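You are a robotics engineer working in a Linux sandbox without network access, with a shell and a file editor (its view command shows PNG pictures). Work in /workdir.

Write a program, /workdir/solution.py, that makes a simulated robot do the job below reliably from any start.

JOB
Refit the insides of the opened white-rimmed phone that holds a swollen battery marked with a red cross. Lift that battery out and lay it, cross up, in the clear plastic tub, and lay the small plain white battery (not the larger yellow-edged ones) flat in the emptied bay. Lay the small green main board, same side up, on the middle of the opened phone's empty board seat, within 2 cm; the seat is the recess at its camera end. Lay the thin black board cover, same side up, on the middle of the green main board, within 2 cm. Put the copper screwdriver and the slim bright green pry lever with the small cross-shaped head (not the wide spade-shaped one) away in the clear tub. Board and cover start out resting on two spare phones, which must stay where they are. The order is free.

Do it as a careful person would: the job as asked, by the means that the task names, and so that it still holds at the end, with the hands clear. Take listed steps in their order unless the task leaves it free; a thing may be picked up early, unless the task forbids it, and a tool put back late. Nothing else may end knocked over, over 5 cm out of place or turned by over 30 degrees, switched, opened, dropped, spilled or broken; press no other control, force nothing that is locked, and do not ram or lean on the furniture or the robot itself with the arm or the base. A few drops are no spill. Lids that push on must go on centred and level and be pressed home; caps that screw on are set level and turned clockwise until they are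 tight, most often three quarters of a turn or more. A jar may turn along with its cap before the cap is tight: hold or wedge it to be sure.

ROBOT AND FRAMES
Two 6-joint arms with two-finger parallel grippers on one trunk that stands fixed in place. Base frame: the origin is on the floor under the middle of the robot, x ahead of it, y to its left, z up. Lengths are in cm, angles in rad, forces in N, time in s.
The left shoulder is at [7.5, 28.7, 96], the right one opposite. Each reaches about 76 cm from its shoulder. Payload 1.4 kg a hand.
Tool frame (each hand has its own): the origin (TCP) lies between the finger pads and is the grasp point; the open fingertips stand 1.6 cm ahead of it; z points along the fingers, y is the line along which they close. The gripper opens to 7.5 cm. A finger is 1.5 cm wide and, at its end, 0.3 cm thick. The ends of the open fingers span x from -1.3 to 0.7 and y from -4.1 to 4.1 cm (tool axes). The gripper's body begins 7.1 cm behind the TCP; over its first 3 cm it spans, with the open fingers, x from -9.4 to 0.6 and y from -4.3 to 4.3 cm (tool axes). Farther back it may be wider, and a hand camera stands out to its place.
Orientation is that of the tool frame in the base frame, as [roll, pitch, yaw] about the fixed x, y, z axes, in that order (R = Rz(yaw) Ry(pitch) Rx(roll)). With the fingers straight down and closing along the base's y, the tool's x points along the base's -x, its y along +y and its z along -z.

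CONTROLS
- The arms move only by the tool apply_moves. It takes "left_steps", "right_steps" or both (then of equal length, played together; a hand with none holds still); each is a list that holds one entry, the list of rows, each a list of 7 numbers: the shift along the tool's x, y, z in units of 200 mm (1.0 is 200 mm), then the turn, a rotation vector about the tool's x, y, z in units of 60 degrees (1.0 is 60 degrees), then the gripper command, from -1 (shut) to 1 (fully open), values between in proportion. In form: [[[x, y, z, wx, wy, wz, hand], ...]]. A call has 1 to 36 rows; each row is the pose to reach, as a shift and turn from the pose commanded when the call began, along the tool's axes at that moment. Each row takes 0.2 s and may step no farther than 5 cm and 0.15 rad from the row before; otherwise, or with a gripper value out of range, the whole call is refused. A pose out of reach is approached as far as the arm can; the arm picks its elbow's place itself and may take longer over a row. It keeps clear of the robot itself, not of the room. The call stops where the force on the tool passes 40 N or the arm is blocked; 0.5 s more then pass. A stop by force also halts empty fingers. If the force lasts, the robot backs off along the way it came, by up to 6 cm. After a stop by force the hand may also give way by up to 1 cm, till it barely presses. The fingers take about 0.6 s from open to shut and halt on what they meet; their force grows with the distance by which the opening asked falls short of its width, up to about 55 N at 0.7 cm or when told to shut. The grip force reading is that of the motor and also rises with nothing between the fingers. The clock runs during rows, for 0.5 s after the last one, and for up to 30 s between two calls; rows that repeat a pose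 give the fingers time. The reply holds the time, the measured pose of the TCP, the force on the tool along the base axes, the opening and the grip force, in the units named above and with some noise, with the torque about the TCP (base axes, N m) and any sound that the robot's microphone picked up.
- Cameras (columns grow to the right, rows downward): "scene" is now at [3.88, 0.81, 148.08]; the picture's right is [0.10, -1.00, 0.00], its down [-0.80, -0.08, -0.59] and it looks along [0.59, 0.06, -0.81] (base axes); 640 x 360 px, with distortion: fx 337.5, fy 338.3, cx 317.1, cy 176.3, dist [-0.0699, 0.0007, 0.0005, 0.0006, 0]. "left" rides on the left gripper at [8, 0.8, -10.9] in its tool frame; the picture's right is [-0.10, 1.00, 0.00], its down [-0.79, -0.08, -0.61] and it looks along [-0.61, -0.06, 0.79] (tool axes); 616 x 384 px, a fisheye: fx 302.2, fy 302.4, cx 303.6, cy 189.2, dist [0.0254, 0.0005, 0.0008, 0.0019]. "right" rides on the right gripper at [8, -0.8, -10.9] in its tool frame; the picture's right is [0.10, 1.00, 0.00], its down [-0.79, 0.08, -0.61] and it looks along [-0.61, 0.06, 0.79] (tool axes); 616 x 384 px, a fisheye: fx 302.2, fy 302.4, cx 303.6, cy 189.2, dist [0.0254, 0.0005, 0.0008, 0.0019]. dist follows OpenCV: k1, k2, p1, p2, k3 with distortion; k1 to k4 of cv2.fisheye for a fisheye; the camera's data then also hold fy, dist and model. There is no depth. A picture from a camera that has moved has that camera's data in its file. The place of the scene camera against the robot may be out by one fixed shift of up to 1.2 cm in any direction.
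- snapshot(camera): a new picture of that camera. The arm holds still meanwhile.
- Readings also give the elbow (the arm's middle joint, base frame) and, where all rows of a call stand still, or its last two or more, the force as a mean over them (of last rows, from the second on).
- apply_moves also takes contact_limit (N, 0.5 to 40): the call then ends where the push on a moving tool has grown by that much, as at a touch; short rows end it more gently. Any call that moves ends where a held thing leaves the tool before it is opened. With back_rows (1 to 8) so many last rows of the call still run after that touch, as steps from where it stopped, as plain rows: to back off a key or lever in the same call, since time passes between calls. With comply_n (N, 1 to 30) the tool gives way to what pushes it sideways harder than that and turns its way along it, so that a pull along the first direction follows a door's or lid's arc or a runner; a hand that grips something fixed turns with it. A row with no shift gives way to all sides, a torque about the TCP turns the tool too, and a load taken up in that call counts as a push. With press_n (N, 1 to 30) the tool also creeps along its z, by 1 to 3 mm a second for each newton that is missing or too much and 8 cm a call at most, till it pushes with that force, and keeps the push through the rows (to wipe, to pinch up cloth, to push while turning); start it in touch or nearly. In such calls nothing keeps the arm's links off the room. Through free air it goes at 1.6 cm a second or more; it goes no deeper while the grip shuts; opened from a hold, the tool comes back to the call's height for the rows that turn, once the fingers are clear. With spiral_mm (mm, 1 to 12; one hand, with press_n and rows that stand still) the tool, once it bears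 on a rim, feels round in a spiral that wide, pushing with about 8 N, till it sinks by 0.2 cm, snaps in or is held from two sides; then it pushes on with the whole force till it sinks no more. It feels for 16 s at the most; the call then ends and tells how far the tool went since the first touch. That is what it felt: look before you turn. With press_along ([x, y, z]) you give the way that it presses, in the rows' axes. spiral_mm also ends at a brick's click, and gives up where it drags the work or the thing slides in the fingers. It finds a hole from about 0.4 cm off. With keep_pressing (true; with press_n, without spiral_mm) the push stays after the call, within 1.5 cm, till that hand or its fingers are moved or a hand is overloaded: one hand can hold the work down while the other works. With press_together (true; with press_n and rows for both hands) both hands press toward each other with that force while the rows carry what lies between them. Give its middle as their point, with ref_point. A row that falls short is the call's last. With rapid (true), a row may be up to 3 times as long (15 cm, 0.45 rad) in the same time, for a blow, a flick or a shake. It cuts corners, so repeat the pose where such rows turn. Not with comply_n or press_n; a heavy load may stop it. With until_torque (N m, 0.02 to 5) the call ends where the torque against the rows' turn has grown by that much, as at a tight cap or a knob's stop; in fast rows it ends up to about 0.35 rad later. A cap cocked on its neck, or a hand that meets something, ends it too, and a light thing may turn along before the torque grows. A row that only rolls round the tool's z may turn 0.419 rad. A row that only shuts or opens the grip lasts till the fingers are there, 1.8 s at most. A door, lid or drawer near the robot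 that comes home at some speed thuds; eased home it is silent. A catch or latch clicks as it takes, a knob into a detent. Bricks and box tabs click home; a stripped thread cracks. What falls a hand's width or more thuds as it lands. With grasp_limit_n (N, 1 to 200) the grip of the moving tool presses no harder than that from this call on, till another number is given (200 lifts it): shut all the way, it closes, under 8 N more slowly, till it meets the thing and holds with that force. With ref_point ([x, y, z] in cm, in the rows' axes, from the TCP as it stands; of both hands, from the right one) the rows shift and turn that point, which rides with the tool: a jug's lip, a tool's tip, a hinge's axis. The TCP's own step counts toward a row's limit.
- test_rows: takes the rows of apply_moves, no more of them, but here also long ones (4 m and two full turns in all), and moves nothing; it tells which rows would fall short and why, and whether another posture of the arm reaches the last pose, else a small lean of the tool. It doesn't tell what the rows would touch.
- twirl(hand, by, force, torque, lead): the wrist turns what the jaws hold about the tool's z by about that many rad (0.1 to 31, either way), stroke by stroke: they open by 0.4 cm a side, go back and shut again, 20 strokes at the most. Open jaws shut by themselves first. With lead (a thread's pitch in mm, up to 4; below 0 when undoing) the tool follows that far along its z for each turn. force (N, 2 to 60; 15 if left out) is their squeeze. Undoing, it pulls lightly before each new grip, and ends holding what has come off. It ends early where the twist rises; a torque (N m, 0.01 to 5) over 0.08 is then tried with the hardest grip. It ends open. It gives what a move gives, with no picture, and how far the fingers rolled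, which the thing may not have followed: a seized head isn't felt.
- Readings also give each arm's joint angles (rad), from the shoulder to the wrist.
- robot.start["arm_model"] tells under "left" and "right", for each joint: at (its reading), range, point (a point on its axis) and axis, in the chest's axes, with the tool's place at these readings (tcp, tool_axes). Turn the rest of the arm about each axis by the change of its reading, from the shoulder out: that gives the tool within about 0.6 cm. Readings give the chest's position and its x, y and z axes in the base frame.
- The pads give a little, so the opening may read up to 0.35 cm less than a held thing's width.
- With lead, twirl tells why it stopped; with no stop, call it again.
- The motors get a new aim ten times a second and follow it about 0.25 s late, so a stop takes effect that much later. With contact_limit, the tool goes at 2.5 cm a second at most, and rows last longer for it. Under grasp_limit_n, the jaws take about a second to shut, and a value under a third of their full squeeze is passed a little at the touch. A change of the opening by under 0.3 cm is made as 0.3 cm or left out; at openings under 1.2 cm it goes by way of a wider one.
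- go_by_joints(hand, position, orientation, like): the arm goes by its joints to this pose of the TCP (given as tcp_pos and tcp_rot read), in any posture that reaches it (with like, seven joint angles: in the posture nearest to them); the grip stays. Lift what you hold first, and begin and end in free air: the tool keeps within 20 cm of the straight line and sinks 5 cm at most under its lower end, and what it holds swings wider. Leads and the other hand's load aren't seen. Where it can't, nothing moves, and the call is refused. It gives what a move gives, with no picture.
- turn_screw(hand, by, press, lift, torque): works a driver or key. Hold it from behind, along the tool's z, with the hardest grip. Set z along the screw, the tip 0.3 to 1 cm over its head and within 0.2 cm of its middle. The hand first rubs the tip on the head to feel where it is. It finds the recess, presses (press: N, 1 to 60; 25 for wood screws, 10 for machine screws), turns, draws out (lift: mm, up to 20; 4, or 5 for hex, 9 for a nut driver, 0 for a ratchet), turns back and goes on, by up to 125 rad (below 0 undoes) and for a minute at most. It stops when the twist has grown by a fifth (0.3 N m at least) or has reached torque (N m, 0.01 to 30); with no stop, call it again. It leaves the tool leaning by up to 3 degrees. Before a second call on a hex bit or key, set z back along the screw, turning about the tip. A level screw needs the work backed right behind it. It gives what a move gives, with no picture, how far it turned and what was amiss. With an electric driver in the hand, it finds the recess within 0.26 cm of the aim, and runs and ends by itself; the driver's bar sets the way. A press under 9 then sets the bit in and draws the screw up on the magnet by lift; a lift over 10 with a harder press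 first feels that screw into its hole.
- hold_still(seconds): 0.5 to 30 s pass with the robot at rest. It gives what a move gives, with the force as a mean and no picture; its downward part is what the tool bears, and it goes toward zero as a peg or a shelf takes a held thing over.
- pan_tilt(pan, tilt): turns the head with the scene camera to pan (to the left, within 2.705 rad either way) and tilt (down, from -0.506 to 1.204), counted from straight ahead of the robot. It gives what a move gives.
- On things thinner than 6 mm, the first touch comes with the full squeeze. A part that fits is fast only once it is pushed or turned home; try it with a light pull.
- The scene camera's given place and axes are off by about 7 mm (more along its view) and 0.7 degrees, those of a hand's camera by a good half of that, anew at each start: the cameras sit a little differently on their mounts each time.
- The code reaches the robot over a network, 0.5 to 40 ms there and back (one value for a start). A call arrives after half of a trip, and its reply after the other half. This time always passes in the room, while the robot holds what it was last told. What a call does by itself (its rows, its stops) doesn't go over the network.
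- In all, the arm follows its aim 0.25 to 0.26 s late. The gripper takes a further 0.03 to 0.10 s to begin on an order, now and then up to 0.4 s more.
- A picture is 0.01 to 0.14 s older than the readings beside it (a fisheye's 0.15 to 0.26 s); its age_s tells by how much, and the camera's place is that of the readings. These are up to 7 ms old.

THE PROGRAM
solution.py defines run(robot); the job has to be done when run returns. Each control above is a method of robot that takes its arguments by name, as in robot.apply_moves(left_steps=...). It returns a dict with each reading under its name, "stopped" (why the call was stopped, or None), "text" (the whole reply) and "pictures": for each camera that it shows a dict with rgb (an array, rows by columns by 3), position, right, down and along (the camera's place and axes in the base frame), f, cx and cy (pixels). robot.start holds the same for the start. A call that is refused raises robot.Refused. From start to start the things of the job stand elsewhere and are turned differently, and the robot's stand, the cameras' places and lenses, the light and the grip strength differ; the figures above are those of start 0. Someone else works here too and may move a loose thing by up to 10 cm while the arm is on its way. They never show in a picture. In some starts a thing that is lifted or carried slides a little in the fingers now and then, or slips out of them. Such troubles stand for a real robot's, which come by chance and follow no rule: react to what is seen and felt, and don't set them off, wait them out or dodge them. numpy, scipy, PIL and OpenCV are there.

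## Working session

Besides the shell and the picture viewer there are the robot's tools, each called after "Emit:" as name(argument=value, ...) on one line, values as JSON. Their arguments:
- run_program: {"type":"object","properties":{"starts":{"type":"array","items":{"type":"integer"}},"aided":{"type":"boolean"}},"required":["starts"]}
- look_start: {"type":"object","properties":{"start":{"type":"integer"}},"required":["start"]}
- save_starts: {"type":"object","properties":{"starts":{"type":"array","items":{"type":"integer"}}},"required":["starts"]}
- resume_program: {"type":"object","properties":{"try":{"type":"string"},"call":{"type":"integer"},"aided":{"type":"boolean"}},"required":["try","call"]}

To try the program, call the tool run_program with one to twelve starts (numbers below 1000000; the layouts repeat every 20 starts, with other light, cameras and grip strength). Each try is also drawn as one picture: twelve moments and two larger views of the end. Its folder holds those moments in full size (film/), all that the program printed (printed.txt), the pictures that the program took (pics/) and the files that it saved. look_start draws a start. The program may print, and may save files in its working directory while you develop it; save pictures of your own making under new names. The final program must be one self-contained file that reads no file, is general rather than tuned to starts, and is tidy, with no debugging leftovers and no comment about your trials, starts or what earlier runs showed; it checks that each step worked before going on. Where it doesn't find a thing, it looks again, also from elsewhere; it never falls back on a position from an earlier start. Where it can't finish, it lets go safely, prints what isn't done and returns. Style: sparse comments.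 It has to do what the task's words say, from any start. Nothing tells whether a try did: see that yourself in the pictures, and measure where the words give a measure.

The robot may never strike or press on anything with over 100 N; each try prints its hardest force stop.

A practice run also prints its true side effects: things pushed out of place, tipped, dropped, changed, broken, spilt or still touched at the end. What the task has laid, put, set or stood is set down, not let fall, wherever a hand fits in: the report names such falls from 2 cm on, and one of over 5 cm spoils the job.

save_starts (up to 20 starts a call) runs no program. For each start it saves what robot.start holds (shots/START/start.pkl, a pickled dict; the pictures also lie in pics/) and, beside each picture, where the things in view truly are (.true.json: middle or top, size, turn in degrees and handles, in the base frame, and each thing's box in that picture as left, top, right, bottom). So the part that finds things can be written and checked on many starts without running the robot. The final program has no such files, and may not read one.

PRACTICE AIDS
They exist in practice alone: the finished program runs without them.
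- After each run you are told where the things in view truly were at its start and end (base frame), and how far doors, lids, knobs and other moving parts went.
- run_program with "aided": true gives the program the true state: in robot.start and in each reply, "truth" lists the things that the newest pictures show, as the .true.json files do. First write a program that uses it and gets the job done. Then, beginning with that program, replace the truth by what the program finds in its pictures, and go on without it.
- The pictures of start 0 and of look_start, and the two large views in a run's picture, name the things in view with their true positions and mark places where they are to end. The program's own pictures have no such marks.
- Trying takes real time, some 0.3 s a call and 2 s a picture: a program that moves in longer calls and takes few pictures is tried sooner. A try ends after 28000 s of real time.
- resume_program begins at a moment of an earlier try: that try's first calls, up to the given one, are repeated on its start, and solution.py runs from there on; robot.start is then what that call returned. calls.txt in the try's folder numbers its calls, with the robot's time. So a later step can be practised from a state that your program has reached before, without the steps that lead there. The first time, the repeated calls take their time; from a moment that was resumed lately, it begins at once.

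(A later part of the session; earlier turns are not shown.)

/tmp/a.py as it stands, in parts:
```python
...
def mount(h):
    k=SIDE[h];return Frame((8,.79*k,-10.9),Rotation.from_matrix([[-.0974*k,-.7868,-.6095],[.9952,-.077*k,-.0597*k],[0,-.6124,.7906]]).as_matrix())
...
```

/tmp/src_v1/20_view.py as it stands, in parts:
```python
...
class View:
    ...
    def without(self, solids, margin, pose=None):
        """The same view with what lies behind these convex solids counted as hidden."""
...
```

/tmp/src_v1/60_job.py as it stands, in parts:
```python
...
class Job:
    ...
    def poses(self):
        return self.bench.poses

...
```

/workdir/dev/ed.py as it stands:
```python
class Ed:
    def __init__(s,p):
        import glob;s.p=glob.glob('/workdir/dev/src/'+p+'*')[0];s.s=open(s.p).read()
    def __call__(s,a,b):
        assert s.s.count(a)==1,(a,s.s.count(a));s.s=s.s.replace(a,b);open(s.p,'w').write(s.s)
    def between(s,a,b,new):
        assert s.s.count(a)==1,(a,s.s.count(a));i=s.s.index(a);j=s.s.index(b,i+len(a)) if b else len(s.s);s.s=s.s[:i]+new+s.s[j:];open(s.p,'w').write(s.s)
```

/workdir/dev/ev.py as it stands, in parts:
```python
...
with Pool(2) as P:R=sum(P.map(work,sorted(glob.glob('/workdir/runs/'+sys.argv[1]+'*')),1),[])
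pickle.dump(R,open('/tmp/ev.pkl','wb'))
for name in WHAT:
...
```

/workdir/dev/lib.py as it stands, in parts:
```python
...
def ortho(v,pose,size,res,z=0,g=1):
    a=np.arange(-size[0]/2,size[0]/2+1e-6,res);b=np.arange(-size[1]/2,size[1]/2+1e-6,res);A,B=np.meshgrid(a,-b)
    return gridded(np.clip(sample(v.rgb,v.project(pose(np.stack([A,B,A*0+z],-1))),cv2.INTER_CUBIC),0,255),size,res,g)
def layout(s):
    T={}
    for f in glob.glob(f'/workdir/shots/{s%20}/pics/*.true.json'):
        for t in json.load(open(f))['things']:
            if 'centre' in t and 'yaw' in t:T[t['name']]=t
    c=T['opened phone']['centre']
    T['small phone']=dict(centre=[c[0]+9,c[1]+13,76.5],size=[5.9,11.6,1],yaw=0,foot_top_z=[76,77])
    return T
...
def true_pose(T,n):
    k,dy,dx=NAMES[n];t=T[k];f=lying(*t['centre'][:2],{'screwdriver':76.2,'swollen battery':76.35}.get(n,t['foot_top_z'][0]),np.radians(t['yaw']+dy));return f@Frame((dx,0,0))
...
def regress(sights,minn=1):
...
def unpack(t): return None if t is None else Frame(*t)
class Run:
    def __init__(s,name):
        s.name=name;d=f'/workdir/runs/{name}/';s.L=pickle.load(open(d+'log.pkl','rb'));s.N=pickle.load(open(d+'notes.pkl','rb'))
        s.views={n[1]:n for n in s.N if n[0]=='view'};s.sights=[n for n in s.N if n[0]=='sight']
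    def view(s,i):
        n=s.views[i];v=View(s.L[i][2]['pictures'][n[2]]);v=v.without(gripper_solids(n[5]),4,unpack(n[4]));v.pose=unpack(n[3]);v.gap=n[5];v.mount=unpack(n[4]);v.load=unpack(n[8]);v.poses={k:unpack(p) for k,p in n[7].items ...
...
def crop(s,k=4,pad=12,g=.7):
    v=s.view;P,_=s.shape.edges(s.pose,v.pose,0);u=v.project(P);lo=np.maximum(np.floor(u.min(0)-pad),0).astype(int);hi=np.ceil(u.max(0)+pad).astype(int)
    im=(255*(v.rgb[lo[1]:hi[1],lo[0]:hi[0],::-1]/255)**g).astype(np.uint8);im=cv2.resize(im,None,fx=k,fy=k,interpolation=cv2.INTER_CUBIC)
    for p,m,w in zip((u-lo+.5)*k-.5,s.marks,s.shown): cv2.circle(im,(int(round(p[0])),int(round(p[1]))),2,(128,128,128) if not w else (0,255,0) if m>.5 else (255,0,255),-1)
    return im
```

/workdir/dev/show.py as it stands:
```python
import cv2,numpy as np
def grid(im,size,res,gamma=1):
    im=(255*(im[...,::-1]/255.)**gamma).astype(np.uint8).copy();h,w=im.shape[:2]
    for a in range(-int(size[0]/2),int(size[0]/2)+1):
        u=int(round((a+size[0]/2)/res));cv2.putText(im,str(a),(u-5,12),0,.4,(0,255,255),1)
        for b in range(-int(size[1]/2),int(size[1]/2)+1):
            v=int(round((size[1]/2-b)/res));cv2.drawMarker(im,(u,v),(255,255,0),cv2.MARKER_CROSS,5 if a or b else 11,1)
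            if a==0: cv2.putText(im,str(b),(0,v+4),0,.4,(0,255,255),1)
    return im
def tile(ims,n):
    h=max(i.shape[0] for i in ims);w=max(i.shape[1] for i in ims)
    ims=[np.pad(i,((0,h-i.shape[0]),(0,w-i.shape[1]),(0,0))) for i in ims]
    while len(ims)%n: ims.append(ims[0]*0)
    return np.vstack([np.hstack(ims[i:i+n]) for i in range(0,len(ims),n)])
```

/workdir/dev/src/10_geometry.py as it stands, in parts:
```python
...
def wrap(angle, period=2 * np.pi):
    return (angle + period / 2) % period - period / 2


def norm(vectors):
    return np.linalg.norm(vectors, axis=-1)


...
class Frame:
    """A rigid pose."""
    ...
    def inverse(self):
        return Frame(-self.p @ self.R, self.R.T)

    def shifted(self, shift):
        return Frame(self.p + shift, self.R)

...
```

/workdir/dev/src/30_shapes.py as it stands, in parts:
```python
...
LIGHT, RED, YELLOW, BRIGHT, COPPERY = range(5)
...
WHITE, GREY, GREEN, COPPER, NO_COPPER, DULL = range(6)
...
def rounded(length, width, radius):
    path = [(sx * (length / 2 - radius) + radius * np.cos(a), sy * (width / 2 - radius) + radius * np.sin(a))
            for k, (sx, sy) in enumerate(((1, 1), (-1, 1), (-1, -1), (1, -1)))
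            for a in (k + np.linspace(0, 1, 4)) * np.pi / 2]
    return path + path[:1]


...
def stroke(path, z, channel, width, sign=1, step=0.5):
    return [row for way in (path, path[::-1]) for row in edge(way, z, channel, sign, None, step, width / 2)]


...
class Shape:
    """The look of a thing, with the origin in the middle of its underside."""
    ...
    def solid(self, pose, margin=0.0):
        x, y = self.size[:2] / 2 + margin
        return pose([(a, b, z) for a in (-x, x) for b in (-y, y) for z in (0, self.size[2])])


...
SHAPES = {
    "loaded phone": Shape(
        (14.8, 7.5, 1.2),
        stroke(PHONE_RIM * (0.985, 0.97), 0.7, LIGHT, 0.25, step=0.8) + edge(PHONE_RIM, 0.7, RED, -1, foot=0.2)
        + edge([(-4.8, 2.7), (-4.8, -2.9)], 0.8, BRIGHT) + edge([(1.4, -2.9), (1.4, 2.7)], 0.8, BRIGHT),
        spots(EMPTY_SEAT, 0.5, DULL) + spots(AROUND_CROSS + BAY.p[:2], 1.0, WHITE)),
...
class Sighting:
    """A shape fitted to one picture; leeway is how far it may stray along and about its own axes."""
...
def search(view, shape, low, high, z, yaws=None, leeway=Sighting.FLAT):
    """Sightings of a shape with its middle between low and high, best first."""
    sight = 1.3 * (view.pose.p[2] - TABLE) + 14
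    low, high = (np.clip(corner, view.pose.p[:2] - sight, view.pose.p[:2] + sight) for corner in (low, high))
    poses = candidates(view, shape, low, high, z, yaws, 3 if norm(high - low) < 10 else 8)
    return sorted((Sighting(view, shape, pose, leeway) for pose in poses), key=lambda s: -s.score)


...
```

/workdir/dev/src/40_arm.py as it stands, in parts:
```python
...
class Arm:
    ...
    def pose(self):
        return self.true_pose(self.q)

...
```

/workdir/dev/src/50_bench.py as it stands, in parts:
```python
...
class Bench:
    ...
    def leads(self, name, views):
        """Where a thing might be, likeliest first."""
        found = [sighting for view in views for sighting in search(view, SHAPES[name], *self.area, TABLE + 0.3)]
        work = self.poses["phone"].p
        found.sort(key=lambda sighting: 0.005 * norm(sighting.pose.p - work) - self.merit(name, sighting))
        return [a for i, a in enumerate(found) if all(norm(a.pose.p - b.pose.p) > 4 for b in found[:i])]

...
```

View /tmp/a.png

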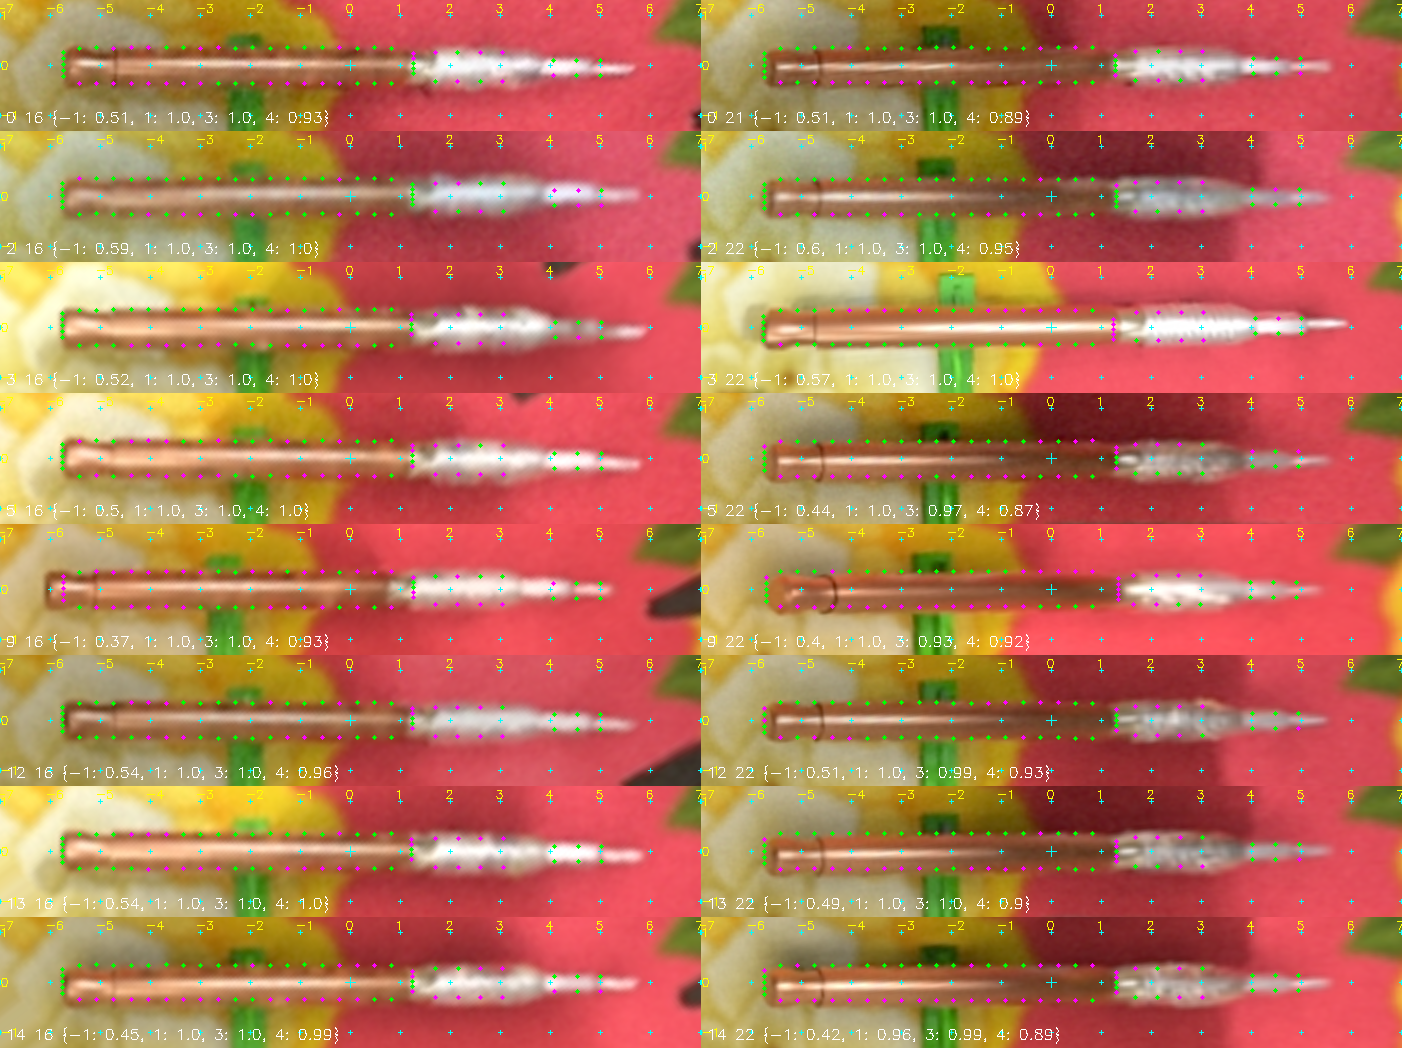

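```bash
cd /workdir/dev; cat > evshow.py <<'E'
from lib import *
R=pickle.load(open('/tmp/ev.pkl','rb'));ims=[];cache={}
for a in sys.argv[1:]:
    name,kind,n=a.split(':');k=5 if kind=='f' else 4
    rows=[x for x in R if x[0]==name and x[k] and (k==5 or (x[4][1]>.85 and not x[3]))];rows.sort(key=lambda x:x[k][0]*(1 if k==4 else -1))
    for x in rows[:int(n)]:
        if x[1] not in cache:cache={x[1]:Run(x[1])}
        s=Sighting(cache[x[1]].view(x[2]),SHAPES[name],Frame(x[k][3],x[k][4]));im=crop(s,2,15,.8);f=min(250/im.shape[1],200/im.shape[0]);im=cv2.resize(im,None,fx=f,fy=f,interpolation=cv2.INTER_AREA);im=np.pad(im,((16,200-im.shape[0]),(0,250-im.shape[1]),(0,0)))
        cv2.putText(im,f'{name[:5]} {x[1][9:]}:{x[2]} {x[k][0]:.2f}',(2,12),0,.45,(255,255,255),1);ims.append(im)
cv2.imwrite('/tmp/a.png',tile(ims,6))
E
python evshow.py screwdriver:f:10 "pry lever:f:5" "white battery:f:9"
```

```text
(no output)
```

View /tmp/a.png

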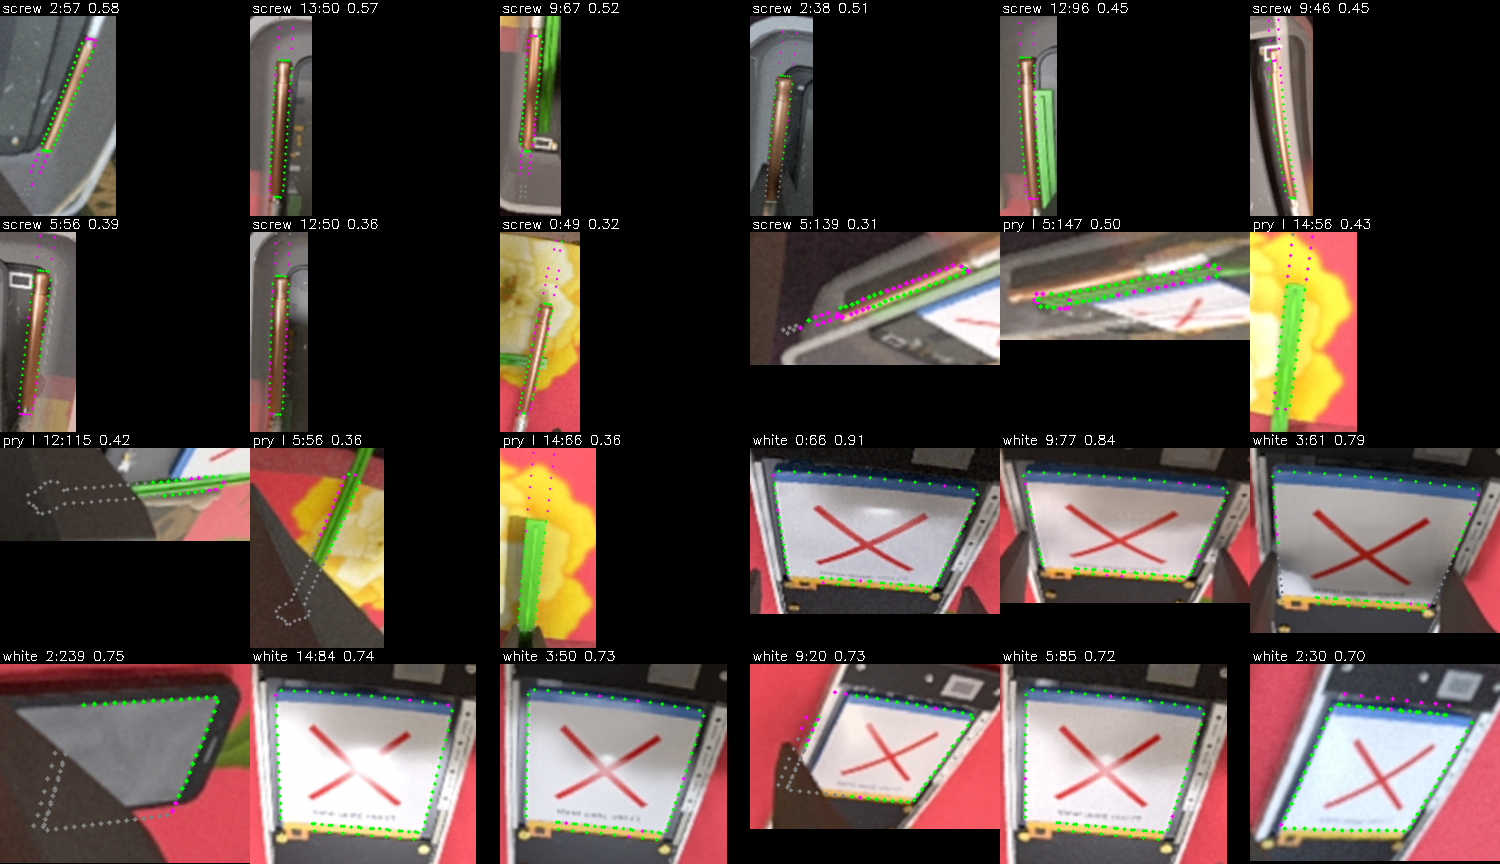

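```bash
cd /workdir/dev; cat > tb.py <<'E'
from lib import *
for s in range(20):
    T=layout(s);tub=true_pose(T,'tub');ph=true_pose(T,'phone');o=[]
    for k,t in T.items():
        if 'frame' in k and norm(np.array(t['centre'][:2])-tub.p[:2])<6:o.append(f"{k[:5]} {tub.inverse()(t['centre'])[:2].round(1)} {wrap(t['yaw']-np.degrees(tub.yaw),180):.0f}"+(f" {t['size']} {t['foot_top_z']}" if s==0 else ''))
    sd=true_pose(T,'screwdriver');lv=true_pose(T,'pry lever');wb=true_pose(T,'white battery')
    print(s,'tub',tub.p[:2].round(),round(np.degrees(tub.yaw)),*sorted(o),'| sd',(sd.p-ph.p)[:2].round(),round(np.degrees(sd.yaw)),'lv',(lv.p-ph.p)[:2].round(),round(np.degrees(lv.yaw)),'wb',wb.p[:2].round(),round(np.degrees(wb.yaw)))
ims=[]
for n,i in (('012_start9',None),('012_start12',None),('012_start2',None)):
    r=Run(n);ts=[x for x in r.sights if x[2]=='tub' and x[1] in r.views and r.views[x[1]][8] is None]
    for x in (ts[0],ts[-1]):ims.append(ortho(r.view(x[1]),unpack(x[3]),(19,14),.038,1.5,.6))
cv2.imwrite('/tmp/a.png',tile(ims[::2]+ims[1::2],3))
E
python tb.py
```

```text
0 tub [ 64. -18.] 90 small [ 0.2 -0.9] 88 [6.6, 12.8, 0.6] [76.4, 77.0] | sd [ -6. -10.] -2 lv [ -8. -14.] -90 wb [ 52. -32.] 94
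1 tub [ 47. -19.] -77 small [0.4 0.6] -87 | sd [ -6. -10.] -2 lv [ -8. -14.] -90 wb [ 32. -29.] 103
2 tub [ 45. -26.] 102 small [ 0.2 -0.9] 88 | sd [ -6. -10.] -2 lv [ -8. -14.] -90 wb [ 29. -36.] 150
3 tub [ 58. -16.] -90 small [0.3 0.6] -87 | sd [ -6. -10.] -2 lv [ -8. -14.] -90 wb [ 45. -27.] 180
4 tub [ 53. -11.] -90 small [0.3 0.6] -87 | sd [ -6. -10.] -2 lv [ -8. -14.] -90 wb [ 45. -33.] 87
5 tub [ 58. -16.] -90 small [0.3 0.6] -87 | sd [ -6. -10.] -2 lv [ -8. -14.] -90 wb [ 46. -25.] -115
6 tub [ 58. -16.] -90 small [0.3 0.6] -87 | sd [ -6. -10.] -2 lv [ -8. -14.] -90 wb [ 41. -29.] -45
7 tub [ 48. -21.] 90 small [0.3 0.6] -87 | sd [ -6. -10.] -2 lv [ -8. -14.] -90 wb [ 30. -25.] 72
8 tub [ 53. -16.] -90 small [0.3 0.6] -87 | sd [ -6. -10.] -2 lv [ -8. -14.] -90 wb [ 41. -27.] 158
9 tub [53. -6.] -90 small [ 0.2 -0.9] 88 | sd [ -6. -10.] -2 lv [ -8. -14.] -90 wb [ 39. -19.] -39
10 tub [ 52. -26.] 104 small [ 0.2 -0.9] 88 | sd [ -6. -10.] -2 lv [ -8. -14.] -90 wb [ 37. -28.] -97
11 tub [ 53. -16.] -90 small [0.3 0.6] -87 | sd [ -6. -10.] -2 lv [ -8. -14.] -90 wb [ 41. -32.] 95
12 tub [ 43. -11.] -90 small [0.3 0.6] -87 | sd [ -6. -10.] -2 lv [ -8. -14.] -90 wb [ 39. -26.] 174
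13 tub [ 48. -26.] -90 small [ 0.2 -0.9] 88 | sd [ -6. -10.] -2 lv [ -8. -14.] -90 wb [ 34. -37.] -70
14 tub [ 58. -26.] -90 small [0.3 0.6] -87 | sd [ -6. -10.] -2 lv [ -8. -14.] -90 wb [ 50. -41.] -78
15 tub [ 58. -11.] -90 small [0.3 0.6] -87 | sd [ -6. -10.] -2 lv [ -8. -14.] -90 wb [ 42. -29.] 114
16 tub [ 51. -19.] 1 small [ 0.2 -0.9] 88 | sd [ -6. -10.] -2 lv [ -8. -14.] -90 wb [ 47. -35.] 122
17 tub [ 58. -16.] -90 small [0.3 0.6] -87 | sd [ -6. -10.] -2 lv [ -8. -14.] -90 wb [ 49. -34.] 147
18 tub [53. -6.] -90 small [0.3 0.6] -87 | sd [ -6. -10.] -2 lv [ -8. -14.] -90 wb [ 35. -17.] -172
19 tub [ 43. -21.] -90 small [0.3 0.6] -87 | sd [ -6. -10.] -2 lv [ -8. -14.] -90 wb [ 26. -33.] 35
```

View /tmp/a.png

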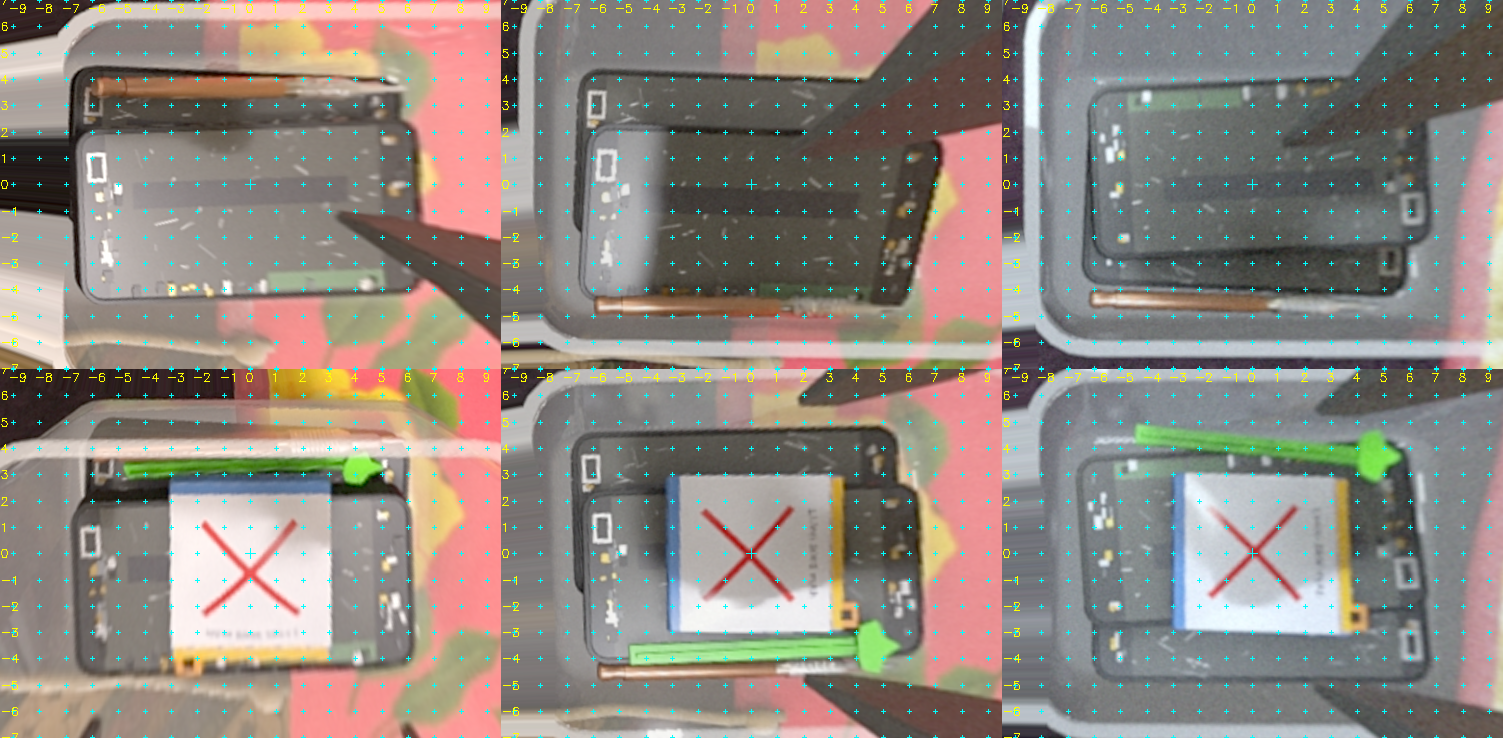

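```bash
cd /workdir; awk -F'[][]' '$2>=157 && $2<=200' runs/012_start14/out.txt | grep -v ' view ' | grep -v lower| cut -c1-150 | head -24; echo; awk -F'[][]' '$2>=18 && $2<=30' runs/012_start5/out.txt | grep -v ' view ' | cut -c1-150 | head -6;  grep -B3 -A7 'TROUBLE swollen' runs/012_start13/out.txt | grep -v ' view ' | cut -c1-150 | head
```

```text
[157]     see main board held score 0.53 seen 0.91 [55.97 -8.38 76.58] yaw 87.93 tilt 1.18 true [55.4, -10.0, 76.8] [76.6, 76.9]
[157]     see phone near score 0.26 seen 0.68 [51.58 -8.61 76.  ] yaw -0.5 tilt 0.0 true [51.0, -9.9, 76.4] [76.0, 76.7]
[157]     see phone wide score 0.26 seen 0.68 [51.58 -8.61 76.  ] yaw -0.5 tilt 0.0 true [51.0, -9.9, 76.4] [76.0, 76.7]
[157]    touch [-0.27 -0.06 -0.25 -1.09  0.45  1.57] tip [55.96 -9.32 76.64]
[163]     see main board held score 0.43 seen 0.91 [56.02 -8.64 77.19] yaw 89.51 tilt 0.75 true [55.4, -10.2, 77.3] [77.1, 77.4]
[163]     see phone near score 0.32 seen 0.73 [51.19 -8.55 76.  ] yaw -1.48 tilt 0.0 true [50.8, -9.9, 76.4] [76.0, 76.7]
[163]    hover [-0.03  0.42  0.14  0.15  0.73 -0.98]
[167]     see main board held score 0.39 seen 0.91 [55.43 -8.64 76.97] yaw 88.9 tilt 1.95 true [55.0, -10.5, 77.1] [77.0, 77.2]
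[167]     see phone near score 0.32 seen 0.71 [51.19 -8.56 76.  ] yaw -0.39 tilt 0.0 true [50.8, -9.9, 76.4] [76.0, 76.7]
[167]    hover [ 0.05 -0.19  0.39  0.11  1.94  0.71]
[169]     see main board held score 0.3 seen 0.91 [55.54 -9.06 77.34] yaw 90.02 tilt 1.12 true [55.2, -10.5, 77.5] [77.3, 77.7]
[169]     see phone near score 0.43 seen 0.71 [51.21 -8.59 76.  ] yaw -0.18 tilt 0.0 true [50.8, -9.9, 76.4] [76.0, 76.7]
[169]    hover [ 0.45 -0.09 -0.02  1.09  0.25 -0.2 ]
[171]     see main board held score 0.26 seen 0.9 [55.6  -8.34 77.28] yaw 89.6 tilt 3.32 true [55.2, -10.1, 77.5] [77.2, 77.7]
[171]     see phone near score 0.48 seen 0.74 [51.21 -8.57 76.  ] yaw -0.15 tilt 0.0 true [50.8, -9.9, 76.4] [76.0, 76.7]
[171]    hover [ 0.06 -0.03  0.04  0.04 -0.01 -0.11]
[174]     see main board held score 0.38 seen 0.91 [55.86 -8.16 76.56] yaw 89.63 tilt 2.71 true [55.5, -9.9, 76.8] [76.5, 77.0]
[174]     see phone near score 0.41 seen 0.75 [51.21 -8.55 76.  ] yaw -0.47 tilt 0.0 true [50.9, -9.9, 76.4] [76.0, 76.7]
[174]    touch [-0.43  0.24 -0.28 -1.69 -2.12 -0.1 ] tip [55.89 -9.13 76.67]
[177]     see main board held score 0.45 seen 0.91 [55.52 -8.5  77.22] yaw 89.59 tilt 1.05 true [55.0, -10.0, 77.3] [77.1, 77.5]
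[177]     see phone near score 0.33 seen 0.73 [50.75 -8.5  76.  ] yaw -1.66 tilt 0.0 true [50.5, -9.9, 76.4] [76.0, 76.7]
[177]    hover [-0.13  0.37  0.11  0.64  0.83 -1.25]
[181]     see main board held score 0.42 seen 0.91 [55.05 -8.68 77.08] yaw 88.81 tilt 0.65 true [54.7, -10.4, 77.2] [77.1, 77.3]
[181]     see phone near score 0.37 seen 0.72 [50.82 -8.56 76.  ] yaw -0.52 tilt 0.0 true [50.5, -9.9, 76.4] [76.0, 76.7]

[18] scale [ 0.   -1.91 -1.54 -2.17 -1.52] [1.2  1.43 0.32 1.7  0.42]
[18] ===== screwdriver
[18]   plan screwdriver right 0.46 lean -0.0 width 0.75 tub [0.  3.6 1.7] 0.0
[20]     see screwdriver near score 0.37 seen 1.0 [ 45.05 -10.83  76.1 ] yaw 0.11 tilt 0.0 true [45.6, -10.0, 76.5] [75.7, 77.4]
[20]     see screwdriver wide score 0.36 seen 1.0 [ 45.3  -10.71  75.68] yaw -1.34 tilt 0.0 true [45.6, -10.0, 76.5] [75.7, 77.4]
[22]     see screwdriver near score 0.33 seen 1.0 [ 45.31 -10.78  75.79] yaw 1.64 tilt 0.0 true [45.6, -10.0, 76.5] [75.7, 77.4]
[91]     see swollen battery held score 0.58 seen 0.87 [ 40.87 -11.46  77.07] yaw 2.36 tilt 3.81 true [39.1, -10.4, 77.6] [77.1, 78.2]
[92] !! apply_moves stopped in row 27 (right hand): the held thing left the tool; the commanded pose is now the measured one {'stopped in row 27 (righ
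[92] TROUBLE swollen battery the right arm stopped short: stopped in row 27 (right hand): the held thing left the tool; the commanded pose is now the 
[98]     see swollen battery near score 0.65 seen 1.0 [ 49.44 -26.28  77.69] yaw 86.69 tilt 0.0 true [47.4, -25.0, 78.1] [77.7, 78.5]
[98] ===== white battery
[98]    off [ -5.5  -26.91  -0.35] -69.78 0.0
[98]   plan white battery right 0.35 lean -0.0 width 5.8 phone [-1.87 -0.12  0.35] 0.0
[100]     see white battery near score 0.79 seen 1.0 [ 35.59 -38.05  75.79] yaw -69.29 tilt 0.0 true [33.6, -36.9, 76.2] [76.0, 76.4]
```

```bash
cd /workdir/dev; cp -r src /tmp/src_v2; cat > /tmp/e.py <<'E'
from ed import Ed
e=Ed('30')
e('''    def __init__(self, size, edges, colours=(), period=2 * np.pi):
        self.size, self.period = np.array(size), period
''','''    def __init__(self, size, edges, colours=(), period=2 * np.pi, slack=0.1):
        self.size, self.period, self.slack = np.array(size), period, slack
''')
e('''    "tub": Shape((17.4, 12.4, 4.0), stroke(rounded(17.0, 12.0, 1.9), 3.95, LIGHT, 0.5, step=0.8), period=np.pi),''',
'''    "tub": Shape(
        (17.4, 12.4, 4.0), stroke(rounded(17.0, 12.0, 1.9), 3.95, LIGHT, 0.5, step=0.8), period=np.pi, slack=0.17),''')
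e("(0,)), 0.3, GREY)),","(0,)), 0.3, GREY), slack=0.2),")
e("slack = max(0.1 / pixel, 1.5)","slack = max(shape.slack / pixel, 1.5)")
e.between("        self.score = np.prod([","    def measure",'''        marks = np.where(self.shown, self.marks, 0.5 * (kinds >= 0))
        self.score = np.prod([np.average(marks[kinds == kind], weights=weight[kinds == kind]) for kind in set(kinds)])

''')
E
PYTHONPATH=. python /tmp/e.py; cat > t4.py <<'E'
from lib import *
S=[]
for s in (0,2,3,5,9,12,13,14):
    r=Run(f'012_start{s}');o=[];T=layout(s)
    for _,i,name,p,score,tag in [x for x in r.sights if x[2]=='tub' and x[1] in r.views and x[5]=='near'][::2][:6]:
        v=r.view(i);p=unpack(p);held=[x for x in r.sights if x[1]==i and x[5]=='held']
        if held:v=v.without([SHAPES[held[0][2]].solid(v.pose@v.mount.inverse()@v.load,.1)],1)
        a=Sighting(v,SHAPES['tub'],p);S.append(a);f=[x for x in search(v,SHAPES['tub'],p.p[:2]-11,p.p[:2]+11,76)];w=[x for x in f if norm(x.pose.p-p.p)>1.5]
        g=max(search(v,SHAPES['tub'],p(d)[:2]-1.5,p(d)[:2]+1.5,76,(p.yaw-.1,p.yaw+.1))[0].score for d in((4,0,0),(-4,0,0),(0,4,0),(0,-4,0)))
        o.append('%.2f/%.2f/%.2f%s'%(a.score,w[0].score,g,'' if norm(f[0].pose.p-p.p)<1 else '!'))
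    b=object.__new__(Bench);v=r.view(18);b.poses=v.poses;m=v.poses['phone'].p;b.area=np.maximum(m[:2]-(16,48),(18,-65)),np.minimum(m[:2]+(21,40),(78,65))
    p=true_pose(T,'screwdriver').shifted(m-true_pose(T,'phone').p)
    print(s,*o,'| leads',*['%.2f@%.0f'%(x.score,norm(x.pose.p-p.p)) for x in b.leads('screwdriver',[r.view(i) for i in(14,16,18)])[:3]])
regress(S,5)
E
python t4.py
```

```text
0 0.78/0.47/0.45 0.63/0.51/0.45 | leads 0.62@0 0.29@5 0.32@28
2 0.72/0.56/0.54 0.55/0.47/0.38 0.74/0.55/0.51 0.59/0.54/0.57 0.39/0.39/0.33! | leads 0.71@0 0.55@5 0.29@22
3 0.77/0.52/0.53 0.67/0.57/0.56 0.76/0.56/0.60 0.77/0.52/0.42 0.81/0.45/0.50 | leads 0.64@0 0.22@9 0.29@32
5 0.64/0.51/0.48 0.54/0.52/0.51 0.62/0.51/0.52 0.56/0.47/0.44 0.77/0.55/0.43 0.71/0.52/0.46 | leads 0.64@0 0.24@10 0.24@25
9 0.73/0.61/0.61 0.70/0.47/0.49 0.79/0.56/0.57 0.68/0.53/0.56 0.69/0.48/0.39 0.61/0.43/0.42 | leads 0.65@0 0.30@4 0.21@10
12 0.60/0.46/0.42 0.57/0.43/0.45 0.57/0.45/0.50 0.52/0.46/0.45 0.46/0.44/0.46! 0.61/0.50/0.52 | leads 0.67@0 0.34@10 0.36@29
13 0.78/0.60/0.57 0.72/0.60/0.59 0.74/0.59/0.59 0.73/0.62/0.63 0.67/0.57/0.55 | leads 0.70@0 0.48@5 0.33@9
14 0.70/0.61/0.65 0.65/0.57/0.55 0.73/0.61/0.61 0.67/0.63/0.59 0.75/0.57/0.62 0.79/0.47/0.42 | leads 0.64@0 0.29@4 0.24@10
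  c0+1(0.00 6.00 3.95)n(0.0 1.0): d+0.00 z-0.00 f+0.00 s0.7 | c0+1(-8.50 0.00 3.95)n(-1.0 0.0): d-0.01 z+0.01 f+0.00 s0.3 | c0+1(0.00 -6.00 3.95)n(0.0 -1.0): d-0.01 z+0.00 f+0.00 s0.6
  c0+1(8.50 -0.00 3.95)n(1.0 0.0): d-0.00 z+0.01 f+0.00 s0.3 | c0+1(8.50 0.00 3.95)n(-1.0 0.0): d+0.00 z-0.09 f+0.00 s0.3 | c0+1(0.00 -6.00 3.95)n(0.0 1.0): d-0.01 z-0.13 f+0.00 s0.5
  c0+1(-8.50 -0.00 3.95)n(1.0 0.0): d+0.00 z-0.10 f+0.00 s0.4 | c0+1(0.00 6.00 3.95)n(0.0 -1.0): d+0.02 z-0.03 f+0.00 s0.6
```

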